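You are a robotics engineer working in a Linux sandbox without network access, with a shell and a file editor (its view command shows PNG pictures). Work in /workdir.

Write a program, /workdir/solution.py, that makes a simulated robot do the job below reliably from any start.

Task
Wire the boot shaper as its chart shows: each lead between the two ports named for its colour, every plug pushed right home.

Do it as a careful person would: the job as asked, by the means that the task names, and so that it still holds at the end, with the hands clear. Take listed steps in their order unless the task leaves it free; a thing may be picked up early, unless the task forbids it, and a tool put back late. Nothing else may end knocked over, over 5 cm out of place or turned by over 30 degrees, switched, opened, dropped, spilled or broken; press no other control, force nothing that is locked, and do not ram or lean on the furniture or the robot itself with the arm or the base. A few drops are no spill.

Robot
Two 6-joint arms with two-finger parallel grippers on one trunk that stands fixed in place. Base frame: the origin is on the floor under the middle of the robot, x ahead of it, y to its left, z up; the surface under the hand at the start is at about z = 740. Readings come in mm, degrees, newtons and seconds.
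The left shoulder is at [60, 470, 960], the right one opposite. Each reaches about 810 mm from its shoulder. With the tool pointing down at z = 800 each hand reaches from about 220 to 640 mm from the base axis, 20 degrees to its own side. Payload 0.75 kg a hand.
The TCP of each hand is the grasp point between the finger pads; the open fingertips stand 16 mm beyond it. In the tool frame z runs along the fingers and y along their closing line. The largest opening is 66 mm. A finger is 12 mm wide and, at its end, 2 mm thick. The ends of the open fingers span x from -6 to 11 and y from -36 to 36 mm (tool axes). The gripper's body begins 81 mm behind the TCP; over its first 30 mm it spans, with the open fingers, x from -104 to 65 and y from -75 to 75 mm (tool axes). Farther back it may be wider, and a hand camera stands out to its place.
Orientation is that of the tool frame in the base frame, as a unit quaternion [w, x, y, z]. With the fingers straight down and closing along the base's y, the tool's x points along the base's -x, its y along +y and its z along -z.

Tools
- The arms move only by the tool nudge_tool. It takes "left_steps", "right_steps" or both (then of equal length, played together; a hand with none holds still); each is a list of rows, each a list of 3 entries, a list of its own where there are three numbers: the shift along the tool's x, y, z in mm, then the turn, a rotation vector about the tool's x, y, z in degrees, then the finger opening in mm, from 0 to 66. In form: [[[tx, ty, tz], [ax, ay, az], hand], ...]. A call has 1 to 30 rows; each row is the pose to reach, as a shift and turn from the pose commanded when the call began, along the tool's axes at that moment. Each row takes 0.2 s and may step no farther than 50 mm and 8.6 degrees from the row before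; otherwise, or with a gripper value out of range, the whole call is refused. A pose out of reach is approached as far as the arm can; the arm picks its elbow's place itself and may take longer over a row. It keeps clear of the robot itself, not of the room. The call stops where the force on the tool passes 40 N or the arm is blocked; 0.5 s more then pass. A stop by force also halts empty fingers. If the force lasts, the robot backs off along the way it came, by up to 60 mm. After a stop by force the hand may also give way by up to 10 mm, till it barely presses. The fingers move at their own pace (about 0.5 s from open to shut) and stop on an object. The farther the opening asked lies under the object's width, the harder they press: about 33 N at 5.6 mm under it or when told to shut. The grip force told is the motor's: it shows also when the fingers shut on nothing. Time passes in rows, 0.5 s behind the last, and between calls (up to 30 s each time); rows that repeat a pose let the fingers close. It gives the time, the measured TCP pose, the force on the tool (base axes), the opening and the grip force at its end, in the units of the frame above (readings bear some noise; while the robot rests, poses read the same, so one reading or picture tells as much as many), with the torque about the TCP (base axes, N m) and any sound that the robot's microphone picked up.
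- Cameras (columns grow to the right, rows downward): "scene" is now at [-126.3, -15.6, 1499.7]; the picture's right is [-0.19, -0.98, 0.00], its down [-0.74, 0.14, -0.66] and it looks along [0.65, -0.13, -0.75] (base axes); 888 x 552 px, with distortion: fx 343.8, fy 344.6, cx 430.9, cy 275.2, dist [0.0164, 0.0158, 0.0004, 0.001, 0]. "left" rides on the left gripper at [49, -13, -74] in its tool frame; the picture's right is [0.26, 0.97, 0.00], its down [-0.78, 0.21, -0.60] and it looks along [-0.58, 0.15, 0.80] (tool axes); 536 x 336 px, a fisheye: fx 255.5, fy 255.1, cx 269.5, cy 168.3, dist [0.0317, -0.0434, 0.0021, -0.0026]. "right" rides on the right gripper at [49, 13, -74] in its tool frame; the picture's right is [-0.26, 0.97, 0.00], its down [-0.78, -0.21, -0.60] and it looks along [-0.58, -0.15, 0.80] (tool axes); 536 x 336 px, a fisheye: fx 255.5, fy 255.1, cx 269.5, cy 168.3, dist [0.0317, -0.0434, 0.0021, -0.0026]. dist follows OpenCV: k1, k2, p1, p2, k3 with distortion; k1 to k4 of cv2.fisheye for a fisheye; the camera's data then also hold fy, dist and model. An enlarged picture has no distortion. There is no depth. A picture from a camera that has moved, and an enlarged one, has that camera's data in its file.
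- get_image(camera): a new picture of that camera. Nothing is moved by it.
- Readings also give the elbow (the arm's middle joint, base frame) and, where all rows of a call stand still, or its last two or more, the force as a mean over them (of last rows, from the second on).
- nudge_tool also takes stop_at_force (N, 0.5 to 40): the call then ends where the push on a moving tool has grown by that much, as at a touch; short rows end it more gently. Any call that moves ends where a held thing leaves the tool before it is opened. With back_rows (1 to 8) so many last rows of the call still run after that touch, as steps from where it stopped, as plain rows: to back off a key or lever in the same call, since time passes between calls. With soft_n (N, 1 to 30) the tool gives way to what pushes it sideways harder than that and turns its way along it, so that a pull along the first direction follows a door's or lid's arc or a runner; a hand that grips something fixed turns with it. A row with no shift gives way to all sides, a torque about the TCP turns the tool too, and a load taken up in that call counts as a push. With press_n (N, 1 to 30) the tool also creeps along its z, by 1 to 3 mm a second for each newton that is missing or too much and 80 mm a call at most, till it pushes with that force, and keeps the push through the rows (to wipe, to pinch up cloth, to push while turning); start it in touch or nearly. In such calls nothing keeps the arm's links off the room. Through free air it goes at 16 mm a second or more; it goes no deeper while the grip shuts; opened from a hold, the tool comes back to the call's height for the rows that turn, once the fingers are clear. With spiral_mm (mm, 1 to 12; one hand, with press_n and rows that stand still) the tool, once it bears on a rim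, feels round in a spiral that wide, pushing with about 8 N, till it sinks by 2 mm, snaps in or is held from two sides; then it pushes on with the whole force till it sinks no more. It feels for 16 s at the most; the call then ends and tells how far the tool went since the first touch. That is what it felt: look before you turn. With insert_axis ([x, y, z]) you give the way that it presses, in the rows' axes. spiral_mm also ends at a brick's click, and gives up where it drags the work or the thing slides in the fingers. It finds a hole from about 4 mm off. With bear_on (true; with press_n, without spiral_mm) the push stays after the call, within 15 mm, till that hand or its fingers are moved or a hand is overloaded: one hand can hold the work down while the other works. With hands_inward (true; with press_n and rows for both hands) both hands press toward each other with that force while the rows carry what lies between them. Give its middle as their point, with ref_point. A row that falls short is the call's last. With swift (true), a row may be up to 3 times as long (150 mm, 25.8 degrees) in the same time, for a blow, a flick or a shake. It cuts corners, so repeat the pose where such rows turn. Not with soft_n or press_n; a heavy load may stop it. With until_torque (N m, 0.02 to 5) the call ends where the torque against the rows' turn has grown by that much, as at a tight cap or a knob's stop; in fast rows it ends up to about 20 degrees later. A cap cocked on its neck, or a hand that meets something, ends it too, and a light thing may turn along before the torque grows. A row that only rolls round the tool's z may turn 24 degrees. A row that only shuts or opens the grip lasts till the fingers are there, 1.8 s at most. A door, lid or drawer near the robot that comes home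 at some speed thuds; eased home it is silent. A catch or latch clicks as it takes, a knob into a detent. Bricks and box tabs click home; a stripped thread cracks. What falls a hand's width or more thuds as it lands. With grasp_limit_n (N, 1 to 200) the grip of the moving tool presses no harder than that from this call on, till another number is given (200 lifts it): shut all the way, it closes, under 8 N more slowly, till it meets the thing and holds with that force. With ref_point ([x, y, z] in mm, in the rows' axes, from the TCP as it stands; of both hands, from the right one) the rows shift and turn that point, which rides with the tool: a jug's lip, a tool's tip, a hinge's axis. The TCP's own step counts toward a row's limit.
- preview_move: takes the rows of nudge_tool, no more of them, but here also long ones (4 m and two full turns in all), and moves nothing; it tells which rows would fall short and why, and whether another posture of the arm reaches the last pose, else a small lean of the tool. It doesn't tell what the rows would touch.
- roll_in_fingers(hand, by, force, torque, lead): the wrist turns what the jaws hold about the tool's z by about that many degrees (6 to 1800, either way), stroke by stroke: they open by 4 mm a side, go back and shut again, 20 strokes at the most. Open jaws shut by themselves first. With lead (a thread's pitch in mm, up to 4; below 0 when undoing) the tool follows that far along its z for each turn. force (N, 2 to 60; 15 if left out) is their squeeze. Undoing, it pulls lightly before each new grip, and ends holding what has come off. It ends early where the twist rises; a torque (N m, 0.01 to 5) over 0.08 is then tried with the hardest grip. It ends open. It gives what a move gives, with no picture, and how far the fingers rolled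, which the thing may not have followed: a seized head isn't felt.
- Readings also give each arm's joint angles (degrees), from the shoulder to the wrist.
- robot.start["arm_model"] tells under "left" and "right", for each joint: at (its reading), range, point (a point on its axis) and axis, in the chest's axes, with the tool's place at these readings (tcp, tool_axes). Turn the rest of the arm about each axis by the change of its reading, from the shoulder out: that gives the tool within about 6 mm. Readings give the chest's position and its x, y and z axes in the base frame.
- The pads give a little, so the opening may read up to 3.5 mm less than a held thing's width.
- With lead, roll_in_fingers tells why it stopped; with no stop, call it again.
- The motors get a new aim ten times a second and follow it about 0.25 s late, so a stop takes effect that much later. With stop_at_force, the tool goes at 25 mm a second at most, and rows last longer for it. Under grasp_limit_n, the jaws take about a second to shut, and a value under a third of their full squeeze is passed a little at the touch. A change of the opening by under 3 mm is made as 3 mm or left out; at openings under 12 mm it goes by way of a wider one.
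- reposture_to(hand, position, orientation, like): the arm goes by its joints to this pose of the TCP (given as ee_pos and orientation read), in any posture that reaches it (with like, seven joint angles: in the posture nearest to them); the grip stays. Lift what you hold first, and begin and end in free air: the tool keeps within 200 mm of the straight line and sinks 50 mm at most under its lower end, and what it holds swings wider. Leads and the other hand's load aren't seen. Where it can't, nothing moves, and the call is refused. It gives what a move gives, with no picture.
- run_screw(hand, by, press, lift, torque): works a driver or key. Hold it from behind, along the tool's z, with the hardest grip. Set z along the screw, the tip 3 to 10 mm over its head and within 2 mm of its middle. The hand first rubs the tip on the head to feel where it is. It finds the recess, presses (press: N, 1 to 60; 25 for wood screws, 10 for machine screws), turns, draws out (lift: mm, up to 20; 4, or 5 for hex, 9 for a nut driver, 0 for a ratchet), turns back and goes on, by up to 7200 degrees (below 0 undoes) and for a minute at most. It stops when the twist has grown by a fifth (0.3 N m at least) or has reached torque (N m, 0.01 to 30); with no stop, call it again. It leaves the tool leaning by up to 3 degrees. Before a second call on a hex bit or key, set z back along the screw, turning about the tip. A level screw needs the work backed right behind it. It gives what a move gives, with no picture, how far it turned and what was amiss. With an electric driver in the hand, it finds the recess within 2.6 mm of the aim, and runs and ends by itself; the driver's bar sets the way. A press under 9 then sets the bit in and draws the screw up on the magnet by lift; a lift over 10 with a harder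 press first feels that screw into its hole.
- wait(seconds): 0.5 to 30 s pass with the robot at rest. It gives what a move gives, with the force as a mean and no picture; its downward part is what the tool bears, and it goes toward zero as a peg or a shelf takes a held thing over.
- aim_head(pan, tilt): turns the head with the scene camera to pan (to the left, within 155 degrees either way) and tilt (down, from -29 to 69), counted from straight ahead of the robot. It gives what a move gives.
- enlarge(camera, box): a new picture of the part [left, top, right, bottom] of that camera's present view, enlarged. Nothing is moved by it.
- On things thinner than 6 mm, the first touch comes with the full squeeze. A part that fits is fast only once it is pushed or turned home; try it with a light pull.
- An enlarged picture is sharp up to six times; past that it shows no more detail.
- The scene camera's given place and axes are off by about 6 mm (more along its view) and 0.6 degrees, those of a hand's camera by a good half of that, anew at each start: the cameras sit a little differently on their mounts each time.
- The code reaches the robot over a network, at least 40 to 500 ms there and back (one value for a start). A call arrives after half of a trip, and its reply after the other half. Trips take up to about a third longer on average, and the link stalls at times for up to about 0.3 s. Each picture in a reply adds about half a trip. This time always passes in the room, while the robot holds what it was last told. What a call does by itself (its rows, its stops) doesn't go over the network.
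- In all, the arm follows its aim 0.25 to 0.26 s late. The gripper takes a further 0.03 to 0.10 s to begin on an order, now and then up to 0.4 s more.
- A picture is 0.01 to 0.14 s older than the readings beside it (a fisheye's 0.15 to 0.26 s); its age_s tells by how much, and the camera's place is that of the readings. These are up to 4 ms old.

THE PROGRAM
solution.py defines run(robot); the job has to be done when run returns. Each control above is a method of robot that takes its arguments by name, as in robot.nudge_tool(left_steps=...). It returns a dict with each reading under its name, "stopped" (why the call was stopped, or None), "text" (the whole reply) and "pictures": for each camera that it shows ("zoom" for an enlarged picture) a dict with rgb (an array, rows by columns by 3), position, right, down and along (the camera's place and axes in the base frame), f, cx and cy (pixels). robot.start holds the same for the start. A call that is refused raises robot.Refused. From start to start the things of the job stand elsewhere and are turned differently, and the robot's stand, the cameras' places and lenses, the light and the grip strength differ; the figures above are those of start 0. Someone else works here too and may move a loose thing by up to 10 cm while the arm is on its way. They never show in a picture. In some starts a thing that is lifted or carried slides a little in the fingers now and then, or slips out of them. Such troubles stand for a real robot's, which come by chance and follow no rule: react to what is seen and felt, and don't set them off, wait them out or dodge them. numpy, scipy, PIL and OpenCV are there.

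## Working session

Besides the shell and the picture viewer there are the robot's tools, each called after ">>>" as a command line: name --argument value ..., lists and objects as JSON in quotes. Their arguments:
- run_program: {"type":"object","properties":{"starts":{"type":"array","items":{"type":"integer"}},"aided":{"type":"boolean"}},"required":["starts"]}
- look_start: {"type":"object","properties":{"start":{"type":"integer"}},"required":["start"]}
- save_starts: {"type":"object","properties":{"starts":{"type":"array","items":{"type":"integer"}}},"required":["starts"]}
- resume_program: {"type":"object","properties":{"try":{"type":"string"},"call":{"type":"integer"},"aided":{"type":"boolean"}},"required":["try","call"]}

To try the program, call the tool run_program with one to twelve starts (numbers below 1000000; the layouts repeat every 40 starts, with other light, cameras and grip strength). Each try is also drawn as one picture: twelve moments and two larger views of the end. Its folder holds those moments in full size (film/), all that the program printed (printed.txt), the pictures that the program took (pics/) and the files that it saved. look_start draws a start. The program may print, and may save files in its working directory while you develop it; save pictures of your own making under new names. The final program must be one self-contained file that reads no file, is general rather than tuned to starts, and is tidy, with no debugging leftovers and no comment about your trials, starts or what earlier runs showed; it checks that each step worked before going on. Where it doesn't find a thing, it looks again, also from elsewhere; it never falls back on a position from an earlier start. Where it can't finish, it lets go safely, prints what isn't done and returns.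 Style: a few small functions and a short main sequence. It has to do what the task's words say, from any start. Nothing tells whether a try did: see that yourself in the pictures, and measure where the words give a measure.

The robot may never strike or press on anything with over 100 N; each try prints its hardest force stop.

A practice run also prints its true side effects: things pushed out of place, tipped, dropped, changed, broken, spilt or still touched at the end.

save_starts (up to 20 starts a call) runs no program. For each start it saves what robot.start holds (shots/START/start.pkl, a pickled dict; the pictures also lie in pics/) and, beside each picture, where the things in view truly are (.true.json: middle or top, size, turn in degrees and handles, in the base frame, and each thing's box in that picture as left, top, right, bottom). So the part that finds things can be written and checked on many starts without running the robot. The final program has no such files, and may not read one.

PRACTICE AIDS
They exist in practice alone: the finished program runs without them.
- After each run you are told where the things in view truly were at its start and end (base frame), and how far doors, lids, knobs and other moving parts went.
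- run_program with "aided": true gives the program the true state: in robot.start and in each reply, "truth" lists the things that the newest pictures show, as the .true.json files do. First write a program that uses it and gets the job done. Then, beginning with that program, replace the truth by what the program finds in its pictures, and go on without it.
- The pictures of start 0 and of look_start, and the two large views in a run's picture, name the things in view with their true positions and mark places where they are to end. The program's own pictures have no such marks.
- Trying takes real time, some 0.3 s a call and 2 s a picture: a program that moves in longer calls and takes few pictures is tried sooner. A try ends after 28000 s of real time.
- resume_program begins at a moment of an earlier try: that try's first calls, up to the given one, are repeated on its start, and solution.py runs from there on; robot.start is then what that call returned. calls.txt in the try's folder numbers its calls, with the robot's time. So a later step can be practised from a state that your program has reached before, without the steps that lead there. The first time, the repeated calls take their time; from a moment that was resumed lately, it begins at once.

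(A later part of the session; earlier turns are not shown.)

```bash
cd /workdir && cat src/10* src/20*
```

```text
"""Wires the boot shaper: five leads, ten plugs, each pushed home in the port that the chart names.

Lengths are in mm. The rig's frame has its origin on the bench under the controller's START port.
A plug's frame has its origin in the middle of its body, x along the pin and z out of its upper face.
"""
from collections import namedtuple
from functools import cache, cached_property
from itertools import pairwise, product

import cv2
import numpy as np
from scipy import ndimage
from scipy.spatial.transform import Rotation

BENCH = 740.0
DECK = 43.0
UP = np.array([0.0, 0.0, 1.0])
HANDS = ("left", "right")

PORTS = {"LEFT FORM HEAT": (-3, 293), "LEFT FORM PROBE": (-3, 237), "HEAT L": (0, 113), "PROBE L": (0, 56.5),
         "START": (0, 0), "PROBE R": (0, -56.5), "HEAT R": (0, -113), "RIGHT FORM PROBE": (-3, -237),
         "RIGHT FORM HEAT": (-3, -293), "START SWITCH OUT": (-190, 0)}
CHART = {"red": ("LEFT FORM HEAT", "HEAT L"), "blue": ("RIGHT FORM HEAT", "HEAT R"),
         "yellow": ("RIGHT FORM PROBE", "PROBE R"), "green": ("LEFT FORM PROBE", "PROBE L"),
         "black": ("START SWITCH OUT", "START")}
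SPANNED = {"red": "LEFT FORM PROBE", "green": "HEAT L", "blue": "RIGHT FORM PROBE", "yellow": "HEAT R"}
WIDTH = {"red": 15.0, "blue": 15.0, "green": 12.0, "yellow": 12.0, "black": 12.0}
PIN = {"red": 30.0, "blue": 30.0, "green": 14.0, "yellow": 14.0, "black": 14.0}
HALF_BODY = 14.0
DISC_RADIUS = 12.5

# The rig's solid parts as (x from, x to, y from, y to, height): controller, its display, the chart, the switch and
# its button; then on either side a form's base, its boot, the end of the bench where other things are kept, and
# the tabs by which the boxes are screwed down.
SOLIDS = [(-37, 85, -145, 145, 41), (60, 90, -145, 145, 90), (165, 300, -215, 215, 330), (-280, -169, -30, 30, 41),
          (-266, -224, -21, 21, 68)]
SOLIDS += [(x0, x1, *sorted((side * y0, side * y1)), top) for side in (-1, 1)
           for x0, x1, y0, y1, top in ((-41, 149, 204, 325, 41), (62, 155, 205, 420, 245), (-400, 300, 600, 900, 130),
                                       (10, 37, 145, 172, 6), (42, 67, 186, 355, 6), (-243, -218, 30, 54, 6))]
BUTTON = (-245, 0, 62)
PLATFORM_EDGE, PLATFORM_TOP = 190.0, 845.0


# ---------------------------------------------------------------- geometry

def unit(v):
    return np.asarray(v, float) / np.linalg.norm(v)


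def turn(vector):
    """Rotation matrix of a rotation vector in degrees."""
    return Rotation.from_rotvec(np.asarray(vector, float), degrees=True).as_matrix()


def turn_vector(R):
    return Rotation.from_matrix(R).as_rotvec(degrees=True)


def angle(a, b):
    return np.degrees(np.arccos(np.clip(unit(a) @ unit(b), -1, 1)))


def heading(degrees):
    return np.array([np.cos(np.radians(degrees)), np.sin(np.radians(degrees)), 0.0])


def axes(x, z):
    """The frame with this x axis whose z axis comes nearest to z."""
    x = unit(x)
    y = unit(np.cross(z, x))
    return np.column_stack([x, y, np.cross(x, y)])


class Pose:
    def __init__(self, p=(0, 0, 0), R=np.eye(3)):
        self.p, self.R = np.array(p, float), np.array(R, float)

    def __call__(self, points):
        return self.p + np.asarray(points, float) @ self.R.T

    def __matmul__(self, other):
        return Pose(self(other.p), self.R @ other.R)

    @property
    def inv(self):
        return Pose(-self.p @ self.R, self.R.T)

    def shifted(self, by):
        return Pose(self.p + by, self.R)


def level(pose):
    """The pose of a plug laid flat."""
    return Pose(pose.p, axes(pose.R[:, 0] * [1, 1, 0], UP))


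def clearance(points, boxes):
    """How far each point stays outside all boxes, which are given as pairs of corners."""
    points = np.asarray(points)[..., None, :]
    return np.maximum(boxes[:, 0] - points, points - boxes[:, 1]).max(-1).min(-1)


# ---------------------------------------------------------------- pictures and outline fitting

class View:
    """A picture with its camera. Most of what it shows is grey, which tells its colour cast."""

    def __init__(self, picture, shift=0.0):
        u, _, v = np.linalg.svd(np.column_stack([picture["right"], picture["down"], picture["along"]]))
        self.pose = Pose(picture["position"], u @ v).shifted(shift)
        self.rgb = np.asarray(picture["rgb"], np.float32)
        self.rgb = self.rgb / np.median((self.rgb + 1) / (self.rgb + 1).mean(2, keepdims=True), (0, 1))
        self.f = np.array([picture["f"], picture.get("fy", picture["f"])])
        self.centre = np.array([picture["cx"], picture["cy"]])
        self.dist = np.asarray(picture.get("dist", np.zeros(5)), float)
        self.fisheye = picture.get("model") == "fisheye"

    def project(self, points):
        c = self.pose.inv(points)
        k = self.dist
        if self.fisheye:
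            r = np.hypot(c[..., 0], c[..., 1]) + 1e-9
            a = np.minimum(np.arctan2(r, c[..., 2]), 1.5)
            xy = c[..., :2] * (a * np.polyval(np.r_[k[3::-1], 1], a * a) / r)[..., None]
        else:
            xy = c[..., :2] / np.maximum(c[..., 2:], 1e-3)
            x, y = xy[..., 0], xy[..., 1]
            r2 = x * x + y * y
            tangential = np.stack([2 * k[2] * x * y + k[3] * (r2 + 2 * x * x), k[2] * (r2 + 2 * y * y) + 2 * k[3] * x * y], -1)
            xy = xy * np.polyval([k[4], k[1], k[0], 1], r2)[..., None] + tangential
        return xy * self.f + self.centre

    def shows(self, uv, margin=1):
        size = np.array(self.rgb.shape[1::-1])
        return np.all((uv >= margin) & (uv <= size - 1 - margin), -1)

    def sample(self, uv):
        uv = np.clip(uv, -10, 5000).astype(np.float32)
        return cv2.remap(self.rgb, uv[..., 0], uv[..., 1], cv2.INTER_CUBIC, borderMode=cv2.BORDER_REPLICATE).clip(0, 255)


def tint(rgb, colour):
    """How much of this colour the pixels have, in grey levels."""
    r, g, b = np.moveaxis(rgb, -1, 0)
    return {"red": r - np.maximum(g, b) - np.maximum(g - b, 0), "green": g - np.maximum(r, b),
            "blue": b - np.maximum(r, g), "yellow": np.minimum(r, g) - b, "black": -(r + g + b) / 3}[colour]


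def lathe(*profile):
    a = np.linspace(0, 2 * np.pi, 32, endpoint=False)
    return np.array([(x, r * np.cos(t), r * np.sin(t)) for x, r in profile for t in a])


def plug_shape(colour):
    """Convex parts of a plug, each with the colour that tells it from its ground (None for metal)."""
    corner, half, tip = 2.5, WIDTH[colour] / 2, HALF_BODY + PIN[colour]
    ball = np.array([unit(v) for v in product((0, 0.3, 0.6, 1), repeat=3) if max(v) == 1]) * corner
    body = np.vstack([(ball + np.array([HALF_BODY, half, half]) - corner) * s for s in product((-1, 1), repeat=3)])
    radius, blunt = (3.15, 1.7) if PIN[colour] > 20 else (1.7, 0.7)
    return [(body, colour), (lathe((HALF_BODY, radius), (tip - 2, radius), (tip, blunt)), None),
            (lathe((-HALF_BODY, 4.0), (-HALF_BODY - 10, 2.6)), "black")]


def finger_shape(gap, length=30.0):
    """The last stretch of both fingers in the tool's frame."""
    wedge = [(3.2 + s * (5.1 + flare * d), gap / 2 + y + swell * d, 16 - d) for s in (-1, 1) for d in (0, length)
             for y, flare, swell in ((0.0, 0.31, 0.07), (3.3, 0.18, 0.5))]
    return [(np.array(wedge) * [1, s, 1], "black") for s in (-1, 1)]


DISC = [(lathe((0, DISC_RADIUS), (0, DISC_RADIUS))[:32] @ turn([0, 90, 0]).T, "black")]


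def hull(view, points):
    uv = view.project(points).astype(np.float32)
    order = cv2.convexHull(uv, clockwise=False, returnPoints=False).ravel()
    return order, uv[order]


def outline(view, shape, pose, hiding=()):
    """Points on the shape's visible outline (shape's frame), their normals in the picture and their parts."""
    hulls = [hull(view, pose(part)) for part, _ in shape]
    covers = [uv for _, uv in hulls] + [hull(view, part)[1] for part in hiding]
    rows = []
    for k, (order, uv) in enumerate(hulls):
        corners = shape[k][0][np.r_[order, order[0]]]
        sides = np.roll(uv, -1, 0) - uv
        length = np.linalg.norm(sides, axis=1) + 1e-9
        ends = np.r_[0, np.cumsum(length)]
        for s in np.linspace(0, ends[-1], 110, endpoint=False):
            i = np.searchsorted(ends, s, side="right") - 1
            t = (s - ends[i]) / length[i]
            at = uv[i] + t * sides[i]
            if all(cv2.pointPolygonTest(c, (float(at[0]), float(at[1])), True) < -1.5 for j, c in enumerate(covers) if j != k):
                rows.append(np.r_[corners[i] + t * (corners[i + 1] - corners[i]), sides[i, ::-1] * [1, -1] / length[i], k])
    rows = np.array(rows).reshape(-1, 6)
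    rows = rows[view.shows(view.project(pose(rows[:, :3])), 3)]
    return rows[:, :3], rows[:, 3:5], rows[:, 5].astype(int)


def edge_profiles(view, uv, normals, colours, offsets):
    """Edge strength, 0 to 1, along each normal. Where there is no colour to go by, soft edges are taken for shadows."""
    along = normals[:, ::-1] * [1, -1]
    line = uv[:, None] + offsets[:, None] * normals[:, None]
    rgb = sum(view.sample(line + s * along[:, None]) for s in (-1.5, 0, 1.5)) / 3
    level = ndimage.gaussian_filter1d(rgb.max(2), 4, axis=1) + 25
    slope = np.zeros(line.shape[:2])
    for colour in set(colours):
        rows = np.array([c == colour for c in colours])
        fall = -ndimage.gaussian_filter1d(tint(rgb[rows], colour or "black"), 1.6, axis=1, order=1)
        edge = np.maximum(fall, -{None: 1, "black": 0.6}.get(colour, 0) * fall)
        slope[rows] = 0.55 * (edge - ndimage.grey_opening(edge, (1, 11))) if colour in (None, "black") else edge
    slope /= level
    return slope / (ndimage.maximum_filter1d(slope, 9, axis=1) + 0.008)


def moved(pose, step):
    return pose @ Pose(step[:3], turn(step[3:]))


def fit(view, shape, guess, spread, hiding=(), keep=None):
    """Moves the shape, within about spread (shifts and turns in its frame), onto the picture's edges.

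    Returns its pose and, for each part, the share of its outline that lies on an edge.
    """
    spread = np.asarray(spread, float)
    state, shares = np.zeros(6), np.zeros(len(shape))
    random = np.random.default_rng(0)
    for starts, reach, blurs in ((150, 70, (8, 5, 3, 2, 1.2)), (20, 16, (3, 2, 1.2)), (1, 8, (1.2, 0.8))):
        pose = moved(guess, state * spread)
        points, normals, parts = outline(view, shape, pose, hiding)
        if keep is not None:
            kept = keep(points)
            points, normals, parts = points[kept], normals[kept], parts[kept]
        if len(points) < 12:
            return guess, np.zeros(len(shape))
        uv = view.project(pose(points))
        J = np.column_stack([((view.project(moved(guess, (state + 0.01 * e) * spread)(points)) - uv) * normals).sum(1) * 100
                             for e in np.eye(6)])
        offsets = np.arange(-reach, reach + 0.1, 0.5)
        strength = edge_profiles(view, uv, normals, [shape[k][1] for k in parts], offsets)
        index = np.arange(len(points))
        steps = random.normal(size=(starts, 6)) * random.random((starts, 1)) * (1.3 if reach > 20 else 0.2)
        steps[0] = 0

        def cell(steps):
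            return np.clip(np.round((steps @ J.T + reach) * 2).astype(int), 0, len(offsets) - 1)

        for blur in blurs:
            mass = ndimage.gaussian_filter1d(strength ** 3, 2 * blur, axis=1, mode="constant") + 1e-6
            aim = ndimage.gaussian_filter1d(strength ** 3 * offsets, 2 * blur, axis=1, mode="constant") / mass
            for _ in range(5):
                at = cell(steps)
                weight = mass[index, at] / blur
                normal = np.einsum("sk,ki,kj->sij", weight, J, J, optimize=True) + np.eye(6)
                steps = np.linalg.solve(normal, ((weight * aim[index, at]) @ J - state)[..., None])[..., 0]
        found = ndimage.maximum_filter1d(strength, 3, axis=1)[index, cell(steps)]
        best = np.argmax((found ** 2).sum(1) - 1.5 * ((state + steps) ** 2).sum(1))
        state = state + steps[best]
        shares = np.array([(found[best][parts == k] > 0.5).sum() / max((parts == k).sum(), 1) for k in range(len(shape))])
    return moved(guess, state * spread), shares
```

```bash
cd /workdir && cat src/30* src/40*
```

```text
# ---------------------------------------------------------------- finding the rig, the plugs and the cables

WEIGHTS = np.array([2, 1, 1])


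def match_rig(view, guess, spread, ports, samples=20000):
    """Searches round guess for the rig's pose that lays these ports on dark discs.

    Returns the pose and each disc's contrast. The search turns the rig about the first port.
    """
    grey = np.log(ndimage.gaussian_filter(view.rgb.mean(2), 0.7) + 8)
    middles = np.array([(*PORTS[name], DECK) for name in ports])
    rings = np.array([radius * heading(a) for radius in (8, 17) for a in range(0, 360, 60)])
    points = (middles[:, None] - middles[0] + rings).reshape(-1, 3)
    pivot, random = guess @ Pose(middles[0]), np.random.default_rng(0)
    states = random.normal(size=(samples, 6))
    for stir in (0.15, 0.08, 0.04, 0.02, 0.0):
        steps = states * spread
        uv = view.project(pivot(steps[:, None, :3] + points @ turn(steps[:, 3:]).transpose(0, 2, 1)))
        seen = ndimage.map_coordinates(grey, [uv[..., 1], uv[..., 0]], order=1, mode="nearest")
        inner, outer = np.moveaxis(np.sort(seen.reshape(len(states), -1, 2, 6)), 2, 0)
        contrast = (outer[..., 1:4].mean(-1) - inner[..., 3:].mean(-1)) * (outer[..., 1] > inner[..., 4])
        contrast *= view.shows(uv).reshape(len(states), -1, 12).all(-1)
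        best = np.argsort(0.02 * (states ** 2).sum(1) - np.tanh(2 * contrast).sum(1))[:100]
        found = moved(pivot, steps[best[0]]) @ Pose(-middles[0]), contrast[best[0]]
        states = np.vstack([states[best], np.repeat(states[best], 30, 0) + stir * random.normal(size=(3000, 6))])
    return found


def strength(rgb, colour):
    """How plainly each pixel has this colour, whatever the light."""
    top = rgb.max(-1) + 20
    return -0.6 * np.log(top) - np.ptp(rgb, axis=-1) / top if colour == "black" else tint(rgb, colour) / top


def plane(low, high, z):
    """A level grid of points, a millimetre apart, with x down its rows."""
    x, y = np.meshgrid(np.arange(low[0], high[0]), np.arange(low[1], high[1]), indexing="ij")
    return np.dstack([x, y, np.full(x.shape, z)])


def top_view(view, grid):
    return ndimage.gaussian_filter(view.sample(view.project(grid)), (1, 1, 0))


def spot_plugs(view, colour, grid):
    """Scores and poses of what looks like a plug of this colour lying in the grid's plane, the likeliest first."""
    rgb = top_view(view, grid)
    paint, dark = strength(rgb, colour), strength(rgb, "black")
    paint = np.maximum(paint - np.median(paint), 0)
    if colour == "black":
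        paint = np.clip(3 * paint - 0.25, 0, 0.7)
    core = cv2.erode(paint, cv2.getStructuringElement(cv2.MORPH_ELLIPSE, (8, 8)))
    core = ndimage.gaussian_filter(core - ndimage.grey_opening(core, 27), 2.5)
    peaks = np.argwhere((core == ndimage.maximum_filter(core, 15)) & (core > 0.06))
    shifts = np.array(list(product(range(-6, 7, 2), repeat=2)))
    turns = np.array([turn(UP * a)[:2, :2].T for a in range(0, 360, 6)])
    flank, spots = WIDTH[colour] / 2 + 7, []

    def probe(image, xs, ys):
        at = (peak + shifts)[:, None, None] + np.array(list(product(xs, ys)), float) @ turns
        return ndimage.map_coordinates(image, np.moveaxis(at, -1, 0), order=1, mode="nearest")

    for peak in peaks:
        body = probe(paint, (-10, -4, 4, 10), (-3.5, 0, 3.5))
        sides = [np.median(probe(paint, (-12, 0, 12), (s * flank,)), -1) for s in (-1, 1)]
        ground = (sides[0] + sides[1] + probe(paint, (21,), (-5, 5)).mean(-1)) / 3
        relief = probe(dark, (-18, -21), (0,)).mean(-1) - probe(dark, (18, 21), (-2, 2)).mean(-1)
        cable = probe(paint, (-29,), (-4, -2, 0, 2, 4)).max(-1) - probe(paint, (31,), (-4, -2, 0, 2, 4)).max(-1)
        score = ((body.mean(-1) + body.min(-1)) / 2 - ground) * (1 + np.clip(relief, -0.3, 0.3) + cable)
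        i, j = np.unravel_index(score.argmax(), score.shape)
        spots.append((score[i, j], Pose(grid[0, 0] + (*(peak + shifts[i]), 0), turn(UP * 6 * j))))
    spots.sort(key=lambda spot: -spot[0])
    return [(score, pose) for k, (score, pose) in enumerate(spots)
            if score > 0.15 and all(np.linalg.norm(pose.p - other.p) > (30 if score < 0.6 * better else 16) for better, other in spots[:k])]


def seek(view, shape, guesses, hiding, radius):
    """Slides the shape's outline at each guess over the picture; returns the poses that match, the best first."""
    rgb = cv2.pyrDown(view.rgb)
    clear = np.ones(rgb.shape[:2], np.float32)
    for part in hiding:
        cv2.fillConvexPoly(clear, (hull(view, part)[1] / 2).astype(np.int32), 0)
    fields = []
    for _, colour in shape:
        paint = strength(rgb, colour or "black")
        paint = paint - ndimage.gaussian_filter(paint, 3)
        fall = -ndimage.gaussian_filter(paint, 1, (0, 1)) - 1j * ndimage.gaussian_filter(paint, 1, (1, 0))
        fall *= cv2.erode(clear, np.ones((5, 5))) / (np.abs(fall) + 0.02)
        fields.append(np.pad(fall if colour else fall ** 2, radius))
    found = []
    for guess in guesses:
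        points, normals, parts = outline(view, shape, guess)
        score = np.zeros((2 * radius + 1, 2 * radius + 1))
        for (u, v), normal, k in zip((view.project(guess(points)) / 2).astype(int), normals @ (1, -1j), parts):
            window = fields[k][v:v + 2 * radius + 1, u:u + 2 * radius + 1]
            score += (window * normal).real if shape[k][1] else 0.7 * (window * normal ** 2).real
        shift = 2 * (np.array(np.unravel_index(score.argmax(), score.shape))[::-1] - radius)
        depth = view.pose.inv(guess.p)[2]
        found.append((score.max(), guess.shifted(view.pose.R[:, :2] @ (shift * depth / view.f))))
    return [pose for _, pose in sorted(found, key=lambda match: -match[0])]


def likeness(view, colour, pose, hiding=()):
    """How well the body and the strain relief stand out from their ground, and how plainly the cable leaves at the back."""
    points, normals, parts = outline(view, plug_shape(colour), pose, hiding)
    step = 1.2 * view.f[0] / np.linalg.norm(pose.p - view.pose.p)
    if (parts == 0).sum() < 20:
        return np.zeros(3)
    rgb = view.sample(view.project(pose(points))[:, None] + step * np.array([[-1], [1]]) * normals[:, None])
    body, relief = (np.tanh(np.maximum(-np.diff(strength(rgb, name))[parts == k], 0) / 0.12).sum() / max((parts == k).sum(), 1)
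                    for k, name in ((0, colour), (2, "black")))
    probes = np.array([(19, 0, 1), (21, 0, 1), (23, 0, 1), *((32, y, 0) for y in range(-4, 5, 2))])
    ends = view.sample(view.project(pose([probes * (-1, 1, 1), probes])))
    back, front = strength(ends[:, :3], "black").mean(1) + strength(ends[:, 3:], colour).max(1)
    return np.array([body, relief, np.tanh((back - front) / 0.5)])


def sight(view, colour, guesses, hiding=(), spread=None):
    """The pose and likeness of the plug that the picture shows round about one of the guesses.

    With a spread it is looked for farther afield, and its pose is fitted.
    """
    shape = plug_shape(colour)
    starts = seek(view, shape, guesses, hiding, 45 if spread else 22)
    fits = [fit(view, shape, start, spread, hiding) for start in starts[:4]] if spread else [(start, 0) for start in starts]
    rated = [(pose, likeness(view, colour, pose, hiding), shares) for pose, shares in fits]
    return max(rated, key=lambda found: (found[1] + found[2]) @ WEIGHTS)[:2]


def swung(pose):
    """The pose of a plug on the bench, turned a little either way."""
    return [Pose(pose.p, about(2, yaw) @ pose.R) for yaw in range(-18, 19, 6)]


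def cable_maps(rgb, bare, least_black):
    """For each colour, a top view in which the stretches of its cable are numbered. Black counts on the bare bench only."""
    paints = np.array([strength(rgb, colour) for colour in CHART])
    paints = np.maximum(paints - np.median(paints, (1, 2), keepdims=True), 0)
    maps = {}
    for colour, paint in zip(CHART, paints):
        ridge = paint - ndimage.grey_opening(paint, 11)
        cable = (ridge > 0.11) & (paint == paints.max(0)) & (paint > 0.55 * ndimage.maximum_filter(paints.max(0), 7))
        stretches = ndimage.label(cable & bare if colour == "black" else cable, np.ones((3, 3)))[0]
        maps[colour] = np.where(np.bincount(stretches.ravel())[stretches] > (least_black if colour == "black" else 60), stretches, 0)
    return maps


def lies_over(upper, lower):
    """Whether one cable runs through a break in the other."""
    broken = ndimage.maximum_filter(lower, 19) > ndimage.minimum_filter(np.where(lower, lower, lower.max()), 19)
    return (broken & (upper > 0)).sum() > 25


def cable_poses(points):
    """Poses along the fairly straight parts of a cable, which is given as points."""
    poses = []
    for point in points[::7]:
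        near = points[np.linalg.norm(points - point, axis=1) < 12]
        if len(near) > 40 and all(np.linalg.norm(point - pose.p) > 10 for pose in poses):
            variances, ways = np.linalg.eigh(np.cov(near.T))
            if variances[2] > 9 * variances[1]:
                poses.append(Pose(near.mean(0), axes(ways[:, 2], UP)))
    return poses


# ---------------------------------------------------------------- the arms

SHOULDERS = {"left": np.array([60.0, 470.0, 960.0]), "right": np.array([60.0, -470.0, 960.0])}
UPPER_ARM, FOREARM, HAND_LENGTH = np.array([59.55, 0.0, 300.0]), 300.0, 199.8
JOINT_RANGES = np.array([(-170, 170), (-95, 66), (25, 160), (-168, 168), (14, 118), (-168, 168)])
JOINT_PLAY = np.array([0.14, 1.1, 0.35, 0.12, 0.2, 0.12])
JOINT_STIFFNESS = np.array([3.0, 3.3, 6.5, 1.3, 2.2, 1.0])  # N m to a degree


def about(axis, degrees):
    c, s, R = np.cos(np.radians(degrees)), np.sin(np.radians(degrees)), np.eye(3)
    i, j = (axis + 1) % 3, (axis + 2) % 3
    R[i, i], R[i, j], R[j, i], R[j, j] = c, -s, s, c
    return R


def forward(hand, q):
    upper = about(2, q[0]) @ about(1, q[1])
    fore = upper @ about(1, q[2] - 90)
    R = fore @ about(0, q[3]) @ about(1, q[4]) @ about(0, q[5]) @ about(1, 90)
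    return Pose(SHOULDERS[hand] + upper @ UPPER_ARM + FOREARM * fore[:, 0] + HAND_LENGTH * R[:, 2], R)


def inverse(hand, pose):
    """Joint angles for a tool pose, elbow up and wrist bent one way; None out of reach."""
    x, y, z = pose.p - HAND_LENGTH * pose.R[:, 2] - SHOULDERS[hand]
    out, upper = np.hypot(x, y), np.linalg.norm(UPPER_ARM)
    span = np.hypot(out, z)
    cosine = (upper ** 2 + span ** 2 - FOREARM ** 2) / (2 * upper * span)
    if abs(cosine) > 1:
        return None
    lean = np.arctan2(out, z) - np.arccos(cosine)
    waist, shoulder, fore = np.degrees([np.arctan2(y, x), lean - np.arctan2(UPPER_ARM[0], UPPER_ARM[2]),
                                        np.arctan2(out - upper * np.sin(lean), z - upper * np.cos(lean))])
    M = (about(2, waist) @ about(1, fore - 90)).T @ pose.R @ about(1, -90)
    wrist = np.degrees([np.arctan2(M[1, 0], -M[2, 0]), np.arccos(np.clip(M[0, 0], -1, 1)), np.arctan2(M[0, 1], M[0, 2])])
    return np.r_[waist, shoulder, fore - shoulder, wrist]


def between(a, b, t):
    return Pose(a.p + t * (b.p - a.p), a.R @ turn(t * turn_vector(a.R.T @ b.R)))


def rows_between(hand, a, b, step):
    """Joint angles from a to b, so close that the tool goes at most step mm and 8 degrees each time."""
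    for count in range(1, 400):
        rows = np.linspace(a, b, count + 1)
        poses = (forward(hand, q) for q in rows)
        if all(np.linalg.norm(n.p - m.p) < step and np.trace(m.R.T @ n.R) > 2.981 for m, n in pairwise(poses)):
            break
    return list(rows[1:])


def levers(hand, q):
    """How far the TCP goes for a degree of each joint."""
    return np.array([forward(hand, q + 0.01 * e).p - forward(hand, q).p for e in np.eye(6)]) * 100


def reach(hand, q, point):
    """These joint angles with the wrist's kept and the others changed to bring the TCP to the point."""
    for _ in range(4):
        J = levers(hand, q)[:3]
        q = q + np.r_[np.linalg.solve(J @ J.T + 0.3 * np.eye(3), J @ (point - forward(hand, q).p)), 0, 0, 0]
        q = np.clip(q, *JOINT_RANGES.T)
    return q


def route_over(hand, a, b, height):
    """Joint angles that lift the TCP to this height, take it straight across as the wrist turns, and lower it."""
    start, end = forward(hand, a).p, forward(hand, b).p
    knots = np.array([(*start, 0), (*start[:2], max(start[2], height), 0), (*end[:2], max(end[2], height), 1), (*end, 1)])
    scale = np.r_[np.full(3, 1 / 25), np.abs(b - a).max() / 6]
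    rows = [row for m, n in pairwise(knots) for row in np.linspace(m, n, int(np.linalg.norm((n - m) * scale) + 1.99))[1:]]
    return [reach(hand, a + row[3] * (b - a), row[:3]) for row in rows[:-1]] + [b]


class Trouble(Exception):
    """A step did not work."""


class Arm:
    """One arm. Its joints sag and trail their commands, so each move leads them by what was last seen of that."""

    def __init__(self, robot, hand):
        self.robot, self.hand, self.snapped = robot, hand, False
        self.read(robot.start)
        self.aim, self.opening = self.joints, 66.0
        self.sag, self.camera_error = np.zeros(6), np.zeros(3)

    def read(self, reply):
        w, x, y, z = reply[self.hand + "_orientation"]
        self.pose = Pose(reply[self.hand + "_ee_pos"], Rotation.from_quat([x, y, z, w]).as_matrix())
        self.joints = inverse(self.hand, self.pose)
        self.gap = reply[self.hand + "_finger_gap"]
        self.reply = self.listen(reply)

    def listen(self, reply):
        """A plug snaps as it goes home and pops as it leaves."""
        snap, pop = (reply["text"].rfind(sound) for sound in ("snap", "pop"))
        self.snapped = snap > pop or snap == pop and self.snapped
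        return reply

    def solve(self, pose):
        joints = inverse(self.hand, pose)
        if joints is None:
            raise Trouble(f"out of the {self.hand} arm's reach")
        return joints

    def command(self, aims, step=40.0, **options):
        """Plays joint commands in rows of at most step mm. False if a call was stopped."""
        rows = [row for a, b in zip([self.aim, *aims], aims) for row in rows_between(self.hand, a, b, step)]
        rows += rows[-1:] * 2
        for first in range(0, len(rows), 30):
            origin = forward(self.hand, self.aim).inv
            poses = [origin @ forward(self.hand, q) for q in rows[first:first + 30]]
            steps = [[pose.p.tolist(), turn_vector(pose.R).tolist(), float(self.opening)] for pose in poses]
            self.read(self.robot.nudge_tool(**{self.hand + "_steps": steps}, **options))
            if self.reply["stopped"]:
                self.aim = self.joints
                return False
            self.aim = rows[first:first + 30][-1]
        return True

    def follow(self, route, step=40.0, free=True):
        """Moves through these joint angles. In free air it must get there; otherwise it may end at a touch."""
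        aims, play = [], np.clip(self.aim - self.joints - self.sag, -1.5 * JOINT_PLAY - 0.1, 1.5 * JOINT_PLAY + 0.1)
        for last, q in pairwise([self.joints, *route]):
            moving = np.abs(q - last) > 0.06
            play = np.where(moving, np.sign(q - last) * JOINT_PLAY, play)
            aims.append(q + self.sag + play)
        through = self.command(aims, step)
        if free:
            if not through or np.linalg.norm(self.pose.p - forward(self.hand, route[-1]).p) > 35:
                raise Trouble(f"the {self.hand} arm was held up: {self.reply['stopped']}")
            self.sag = np.clip(self.sag + 0.7 * moving * (route[-1] - self.joints), -2.5, 2.5)

    def glide(self, goal, step=20.0, free=True):
        """Moves the tool straight to goal."""
        count = int(max(np.linalg.norm(goal.p - self.pose.p) / step, np.linalg.norm(turn_vector(self.pose.R.T @ goal.R)) / 5)) + 1
        self.follow([self.solve(between(self.pose, goal, t)) for t in np.linspace(0, 1, count + 1)[1:]], free=free)

    def touch_down(self, pose, rise=UP):
        """Lowers the tool along this line to the pose and on, step by step, until the bench holds it up; then eases off."""
        self.glide(pose.shifted(rise), step=5, free=False)
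        for _ in range(7):
            last, aim = self.pose, self.aim
            if not self.command([aim + self.solve(last.shifted(-5 * rise)) - self.joints]):
                break
            if last.p[2] - self.pose.p[2] < 2.3 or self.reply[self.hand + "_contact_force"][2] > 20:
                self.command([aim])
                break

    def relax(self):
        """Stops bearing on what the tool touches."""
        self.command([self.joints + self.sag])

    def push(self, pose, force, ease=True):
        """Bears for a second on what is at this pose, leading each joint by what it yields to its share of the force."""
        rest = self.solve(pose)
        torques = np.degrees(levers(self.hand, rest) @ force) / 1000
        lead = torques / JOINT_STIFFNESS + JOINT_PLAY * np.tanh(3 * torques)
        self.command([rest + self.sag + lead] * 5 + [rest + self.sag] * ease, step=15.0)

    def settle(self, pose):
        """Commands the pose outright, which is close by, so that the command is known again."""
        like = self.reply[self.hand + "_joint angles"]
        orientation = np.roll(Rotation.from_matrix(pose.R).as_quat(), 1).tolist()
        self.read(self.robot.reposture_to(hand=self.hand, position=pose.p.tolist(), orientation=orientation, like=like))
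        self.aim = self.solve(pose)

    def grip(self, opening, squeeze=200):
        self.opening = opening
        if not self.command([self.aim], grasp_limit_n=squeeze):
            self.command([self.aim])

    def look(self, box=(150, 0, 390, 260)):
        """This part of the hand camera's view, enlarged; without a box, all of it."""
        reply = self.robot.enlarge(camera=self.hand, box=list(box)) if box else self.robot.get_image(camera=self.hand)
        return View(self.listen(reply)["pictures"]["zoom" if box else self.hand], -self.pose.R @ self.camera_error)

    def fingers(self):
        return [self.pose(part) for part, _ in finger_shape(self.gap, 50.0)]

    def calibrate(self):
        """Finds how the camera sits, from where it shows the open fingertips."""
        view, shape = self.look((70, 0, 470, 250)), finger_shape(self.gap)
        tries = [fit(view, shape, self.pose @ Pose(shift), (3, 3, 3, 0.3, 0.3, 0.3), keep=lambda points: points[:, 2] > -12)
                 for shift in (np.zeros(3), *4 * np.eye(3), *-4 * np.eye(3))]
        self.camera_error = self.pose.inv(max(tries, key=lambda found: found[1].sum())[0].p)
```

```bash
cd /workdir && cat src/50* src/90*
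```

```text
# ---------------------------------------------------------------- what is known of the bench

AHEAD = Pose((540, 50, BENCH))


def hand_points(opening):
    """Points all over the hand, in the tool's frame, and the extra room that each should have."""
    fingers = [(3 + sx * (5 + 0.35 * d), sy * (opening / 2 + y), 16 - d) for d in (0, 10, 22, 36, 50, 70)
               for y in (0, 3 + min(0.45 * d, 20)) for sx in (-1, 1) for sy in (-1, 1)]
    rail, mount = ((-24, 24), (-76, 76), (-100, -74)), ((-112, -20), (-23, 23), (-135, -92))
    camera, wrist = ((42, 66), (-26, 26), (-96, -70)), ((-32, 32), (-32, 32), (-210, -100))
    body = [point for block in (rail, mount, camera, wrist)
            for point in product(*(np.linspace(a, b, (b - a) // 33 + 2) for a, b in block))]
    return np.array(fingers + body), np.r_[np.zeros(len(fingers)), np.full(len(body), 5.0)]


def parking(hand):
    return Pose((300, np.sign(SHOULDERS[hand][1]) * 440, 1040), axes((-1, 0, 0), -UP))


def ray_gap(view, a, b):
    """How far point b lies from the line of sight to point a."""
    return np.linalg.norm(np.cross(unit(a - view.pose.p), b - view.pose.p))


def at_height(view, points, z):
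    """Where the lines of sight to these points have this height."""
    return points + (view.pose.p - points) * (z - points[..., 2:]) / (view.pose.p[2] - points[..., 2:])


class Cell:
    """The arms, the rig, the ports whose plugs are home, and the plugs and cables last seen lying about."""

    def __init__(self, robot):
        self.robot = robot
        self.arms = {hand: Arm(robot, hand) for hand in HANDS}
        self.rig, self.wide, self.view = AHEAD, None, None
        self.shift, self.shifts = np.zeros(3), []
        self.home, self.loose, self.cables = set(), {}, {}
        self.tries, self.misses, self.taken = dict.fromkeys(CHART, 0), [], []

    def port(self, name):
        return self.rig @ Pose((*PORTS[name], DECK))

    def open_ports(self, colour):
        return [name for name in CHART[colour] if name not in self.home]

    def due_ports(self, colour):
        """The ports that this lead may go into now.

        A finished lead sags over the port that it spans, so that one is filled before. The switch's lead is fastened at
        the far port first, lest it come to lie over the hand.
        """
        ports = self.open_ports(colour)
        if colour not in SPANNED:
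            return ports[-1:]
        return [port for port in ports if SPANNED[colour] in self.home or port in SPANNED.values()]

    def anchor(self, colour):
        """Where the lead is already fast, or None."""
        return next((self.port(name).p for name in CHART[colour] if name in self.home), None)

    def room(self, points):
        """How far each point stays off the rig, the plugs in it and the robot's platform."""
        posts = [(x - 8, x + 8, y - 8, y + 8, DECK + 55) for name, (x, y) in PORTS.items() if name in self.home]
        boxes = np.array([((x0, y0, -99), (x1, y1, top)) for x0, x1, y0, y1, top in SOLIDS + posts])
        platform = np.maximum(points[..., 0] - PLATFORM_EDGE, points[..., 2] - PLATFORM_TOP)
        return np.minimum(clearance(self.rig.inv(points), boxes), platform)

    def bench(self, z):
        """A grid over the part of the bench where the leads can be."""
        x, y = self.rig.p[:2].round()
        return plane((max(PLATFORM_EDGE - 30, x - 330), y - 580), (x + 110, y + 580), z)

    def travel(self, arm, goal, load=None):
        """Takes the tool to goal over the obstacles; with a load, whose far end is this point, as low as it can."""
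        points = np.vstack([hand_points(arm.opening)[0], np.zeros(3) if load is None else load])

        def cost(height):
            rooms = np.array([self.room(forward(arm.hand, q)(points)).min() for q in routes[height]])
            return 3 * (np.maximum(25 - rooms, 0) ** 2).sum() + height

        heights = range(920 if load is None else 840, 1030, 25)
        routes = {height: route_over(arm.hand, arm.joints, arm.solve(goal), height) for height in heights}
        arm.follow(routes[min(routes, key=cost)], step=45.0)

    def park(self, arm):
        pose = parking(arm.hand)
        if np.linalg.norm(arm.pose.p - pose.p) > 30:
            sag = arm.sag
            self.travel(arm, pose)
            arm.settle(pose)
            arm.sag = sag

    def clear(self):
        for arm in self.arms.values():
            self.park(arm)

    def prepare(self):
        self.clear()
        for arm in self.arms.values():
            arm.calibrate()
        self.find_rig()

    def enlarge(self, low, high):
        """The head camera's view between these corners."""
        box = np.r_[np.maximum(low, 0), np.minimum(high, self.wide.rgb.shape[1::-1])].astype(int).tolist()
        return View(self.robot.enlarge(camera="scene", box=box)["pictures"]["zoom"], self.shift)

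    def find_rig(self):
        for pan, tilt in ((0, 55), (-12, 48), (12, 48)):
            self.robot.aim_head(pan=pan, tilt=tilt)
            self.wide = View(self.robot.get_image(camera="scene")["pictures"]["scene"])
            names = sorted(PORTS, key=lambda name: name != "START")
            self.rig, contrasts = match_rig(self.wide, AHEAD, (60, 100, 0, 0, 0, 3), names)
            if (contrasts > 0.2).sum() >= 7:
                return
        raise Trouble("the boot shaper was not found")

    def survey(self):
        """Looks over the bench from the head, whose view is shifted to agree with what the hands have seen so far."""
        self.clear()
        if self.shifts:
            change = np.median(self.shifts, 0) * (1, 1, 0) - self.shift
            self.shift, self.rig, self.wide.pose = self.shift + change, self.rig.shifted(change), self.wide.pose.shifted(change)
        corners = self.wide.project([(x, self.rig.p[1] + y, BENCH) for x in (PLATFORM_EDGE, self.rig.p[0] + 110) for y in (-600, 600)])
        first, self.view = self.view is None, self.enlarge(corners.min(0), corners.max(0))
        if first:
            self.rig = match_rig(self.view, self.rig, (4, 4, 0, 0, 0, 1), list(PORTS))[0]
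        self.loose = {colour: self.candidates(self.view, colour)[:len(self.open_ports(colour))] for colour in CHART}
        self.cables = self.trace(self.view, self.bench(BENCH + 2))

    def trace(self, view, grid, hiding=()):
        """The maps of the cables over this grid."""
        coarse = grid[::4, ::4]
        bare = np.minimum(self.room(coarse), self.room(at_height(view, coarse, BENCH + 35))) > 10
        for part in hiding:
            corners = hull(view, part)[1]
            bare &= [[cv2.pointPolygonTest(corners, uv, True) < -12 for uv in row] for row in view.project(coarse).tolist()]
        return cable_maps(top_view(view, grid), bare.repeat(4, 0).repeat(4, 1)[:grid.shape[0], :grid.shape[1]], 90 if hiding else 350)

    def missed(self, colour, pose, within):
        """How often a hand has failed to see a plug here that points this way, give or take so many degrees."""
        return sum(name == colour and np.linalg.norm(pose.p - other.p) < 15 and angle(pose.R[:, 0], other.R[:, 0]) <= within
                   for name, other in self.misses)

    def candidates(self, view, colour):
        """What looks like a loose plug of this colour in a picture of the bench, the likeliest first."""
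        if not self.open_ports(colour):
            return []
        fixed = [(self.port(name)((0, 0, z)), 18) for name in self.home for z in (5, 20, 35)]
        fixed += [(self.port(name).p, 16) for name in PORTS if colour == "black"] + [(self.rig(BUTTON), 26)]
        found = []
        for score, pose in spot_plugs(view, colour, self.bench(BENCH + WIDTH[colour] / 2)):
            on_deck = Pose(at_height(view, pose.p, pose.p[2] + DECK), pose.R)
            if self.room(on_deck.p - 12 * UP) < -2 and on_deck.p[0] > PLATFORM_EDGE:
                pose = on_deck
            if self.room(pose.p) > -4 and all(ray_gap(view, pose.p, point) > radius for point, radius in fixed):
                shaded = colour == "black" and self.room(pose.p) < 18
                found.append((score * 0.7 ** (self.missed(colour, pose, 180) + shaded), pose))
        return [pose for score, pose in sorted(found, key=lambda spot: -spot[0]) if score > 0.25]

    def examine(self, view, colour, guess):
        """The score and pose of a plug at guess. One whose mate is in a port may be standing on its pin's tip."""
        found = []
        for yaw, (roll, pitch) in product((0, 180), [(0, 0), (45, 0)] + [(0, 40)] * (self.anchor(colour) is not None)):
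            z = guess.p[2] + pitch * (PIN[colour] + 10) / 72
            way = Pose(at_height(view, guess.p, z), guess.R @ about(2, yaw) @ turn((roll, pitch, 0)))
            pose, rating = sight(view, colour, swung(way))
            pose = Pose((*at_height(view, pose.p, z)[:2], guess.p[2]), level(pose).R)
            plain = rating[0] > (0.72 if colour == "black" else 0.6)
            found.append((rating @ WEIGHTS * plain - 0.4 * self.missed(colour, pose, 45), pose))
        return max(found, key=lambda sighting: sighting[0])

    def confirm(self, colour, view=None):
        """Keeps those candidates that prove to be plugs, in the given picture or else in close-ups from the head."""
        plugs = []
        for guess in self.candidates(view or self.view, colour)[:7]:
            middle = self.wide.project(guess.p)
            score, pose = self.examine(view or self.enlarge(middle - (74, 46), middle + (74, 46)), colour, guess)
            if score > 2.7 and all(np.linalg.norm(pose.p - plug.p) > 12 for plug in plugs):
                plugs.append(pose)
            if len(plugs) == len(self.open_ports(colour)):
                break
        self.loose[colour] = plugs

    def search(self, colour):
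        """Looks with the hands' cameras where the platform and the switch hide the bench from the head."""
        side = np.sign(sum(PORTS[name][1] for name in CHART[colour]) or 1)
        for y in side * np.array([400, 200, -200, -400]):
            arm = self.arms["left" if y > 0 else "right"]
            self.travel(arm, Pose((300, y, 930), axes((0, np.sign(y), 0), -UP)))
            self.confirm(colour, arm.look((90, 0, 450, 230)))
            if abs(y) < 300:
                self.park(arm)
            if self.loose[colour]:
                break


# ---------------------------------------------------------------- the job

MOST_MOVES = 50


def next_lead(cell):
    """The lead to work on: one side after the other, what lies on top first, the switch's lead last; trouble waits."""

    def rank(colour):
        side = [other for other in CHART if other == colour or SPANNED.get(colour) in CHART[other]]
        above = [other for other in SPANNED if cell.open_ports(other)]
        covers = [(other, lead) for other, lead in product(above, side)
                  if other != lead and lies_over(cell.cables[other], cell.cables[lead])]
        return (cell.tries[colour] // 7 + 2 * (colour not in SPANNED), sum(len(cell.open_ports(lead)) for lead in side),
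                len(cell.open_ports(colour)), sum(other not in side for other, _ in covers), sum(lead == colour for _, lead in covers))

    return min((colour for colour in CHART if cell.due_ports(colour)), key=rank)


def choose_move(cell, colour):
    """The next move for this lead, from the head's pictures or else from the hands'."""
    cell.confirm(colour)
    plan, seen = Plan(cell, colour), len(cell.loose[colour])
    if seen < len(cell.open_ports(colour)) == 2 and cell.tries[colour] % 3 and (move := plan.tug()):
        return move
    if not seen and (cell.tries[colour] % 3 != 1 or not plan.tug()):
        cell.search(colour)
    return plan.plug_move() or plan.tug()


def carry_out(cell, arm, move):
    colour = move.grasp.colour
    spot = (move.spot or move.target @ move.grasp.tool).shifted(pick(cell, arm, move))
    if not move.port:
        lift(arm)
        set_down(cell, arm, spot)
        return let_go(arm, colour)
    for flatten in (move.spot is not None, True):
        if flatten:
            lift(arm)
            set_down(cell, arm, spot)
            arm.grip(0)
        lift(arm)
        insertion = Insertion(cell, arm, colour, move.port)
        if insertion.see_hold():
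            return insertion.run()
    raise Trouble("the plug lies askew in the fingers")


def recover(cell, arm, move):
    """Lays down what the hand still holds in the air, and clears the hand."""
    try:
        if arm.opening == 0 and arm.gap > 2 and arm.pose.p[2] > move.target.p[2] + 30:
            set_down(cell, arm, move.spot or move.target @ move.grasp.tool)
    finally:
        let_go(arm, move.grasp.colour)


def advance(cell):
    """Looks over the bench and takes one lead a step on."""
    cell.survey()
    colour = next_lead(cell)
    cell.tries[colour] += 1
    move = choose_move(cell, colour)
    if move is None:
        raise Trouble(f"no way to take the {colour} lead")
    try:
        carry_out(cell, cell.arms[move.hand], move)
    except (Trouble, cell.robot.Refused):
        recover(cell, cell.arms[move.hand], move)
        raise
    finally:
        cell.taken.append(move.target @ move.grasp.tool)


def attempt(step, cell):
    """Runs a step and tells whether it worked."""
    try:
        step(cell)
    except (Trouble, cell.robot.Refused) as trouble:
        print(f"A step failed: {trouble}")
        return False
    return True


def run(robot):
    cell = Cell(robot)
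    if any(attempt(Cell.prepare, cell) for _ in range(2)):
        for _ in range(MOST_MOVES):
            if len(cell.home) < len(PORTS):
                attempt(advance, cell)
    attempt(Cell.clear, cell)
    for colour in CHART:
        for port in cell.open_ports(colour):
            print(f"Not done: the {colour} lead is not home in {port}.")
```

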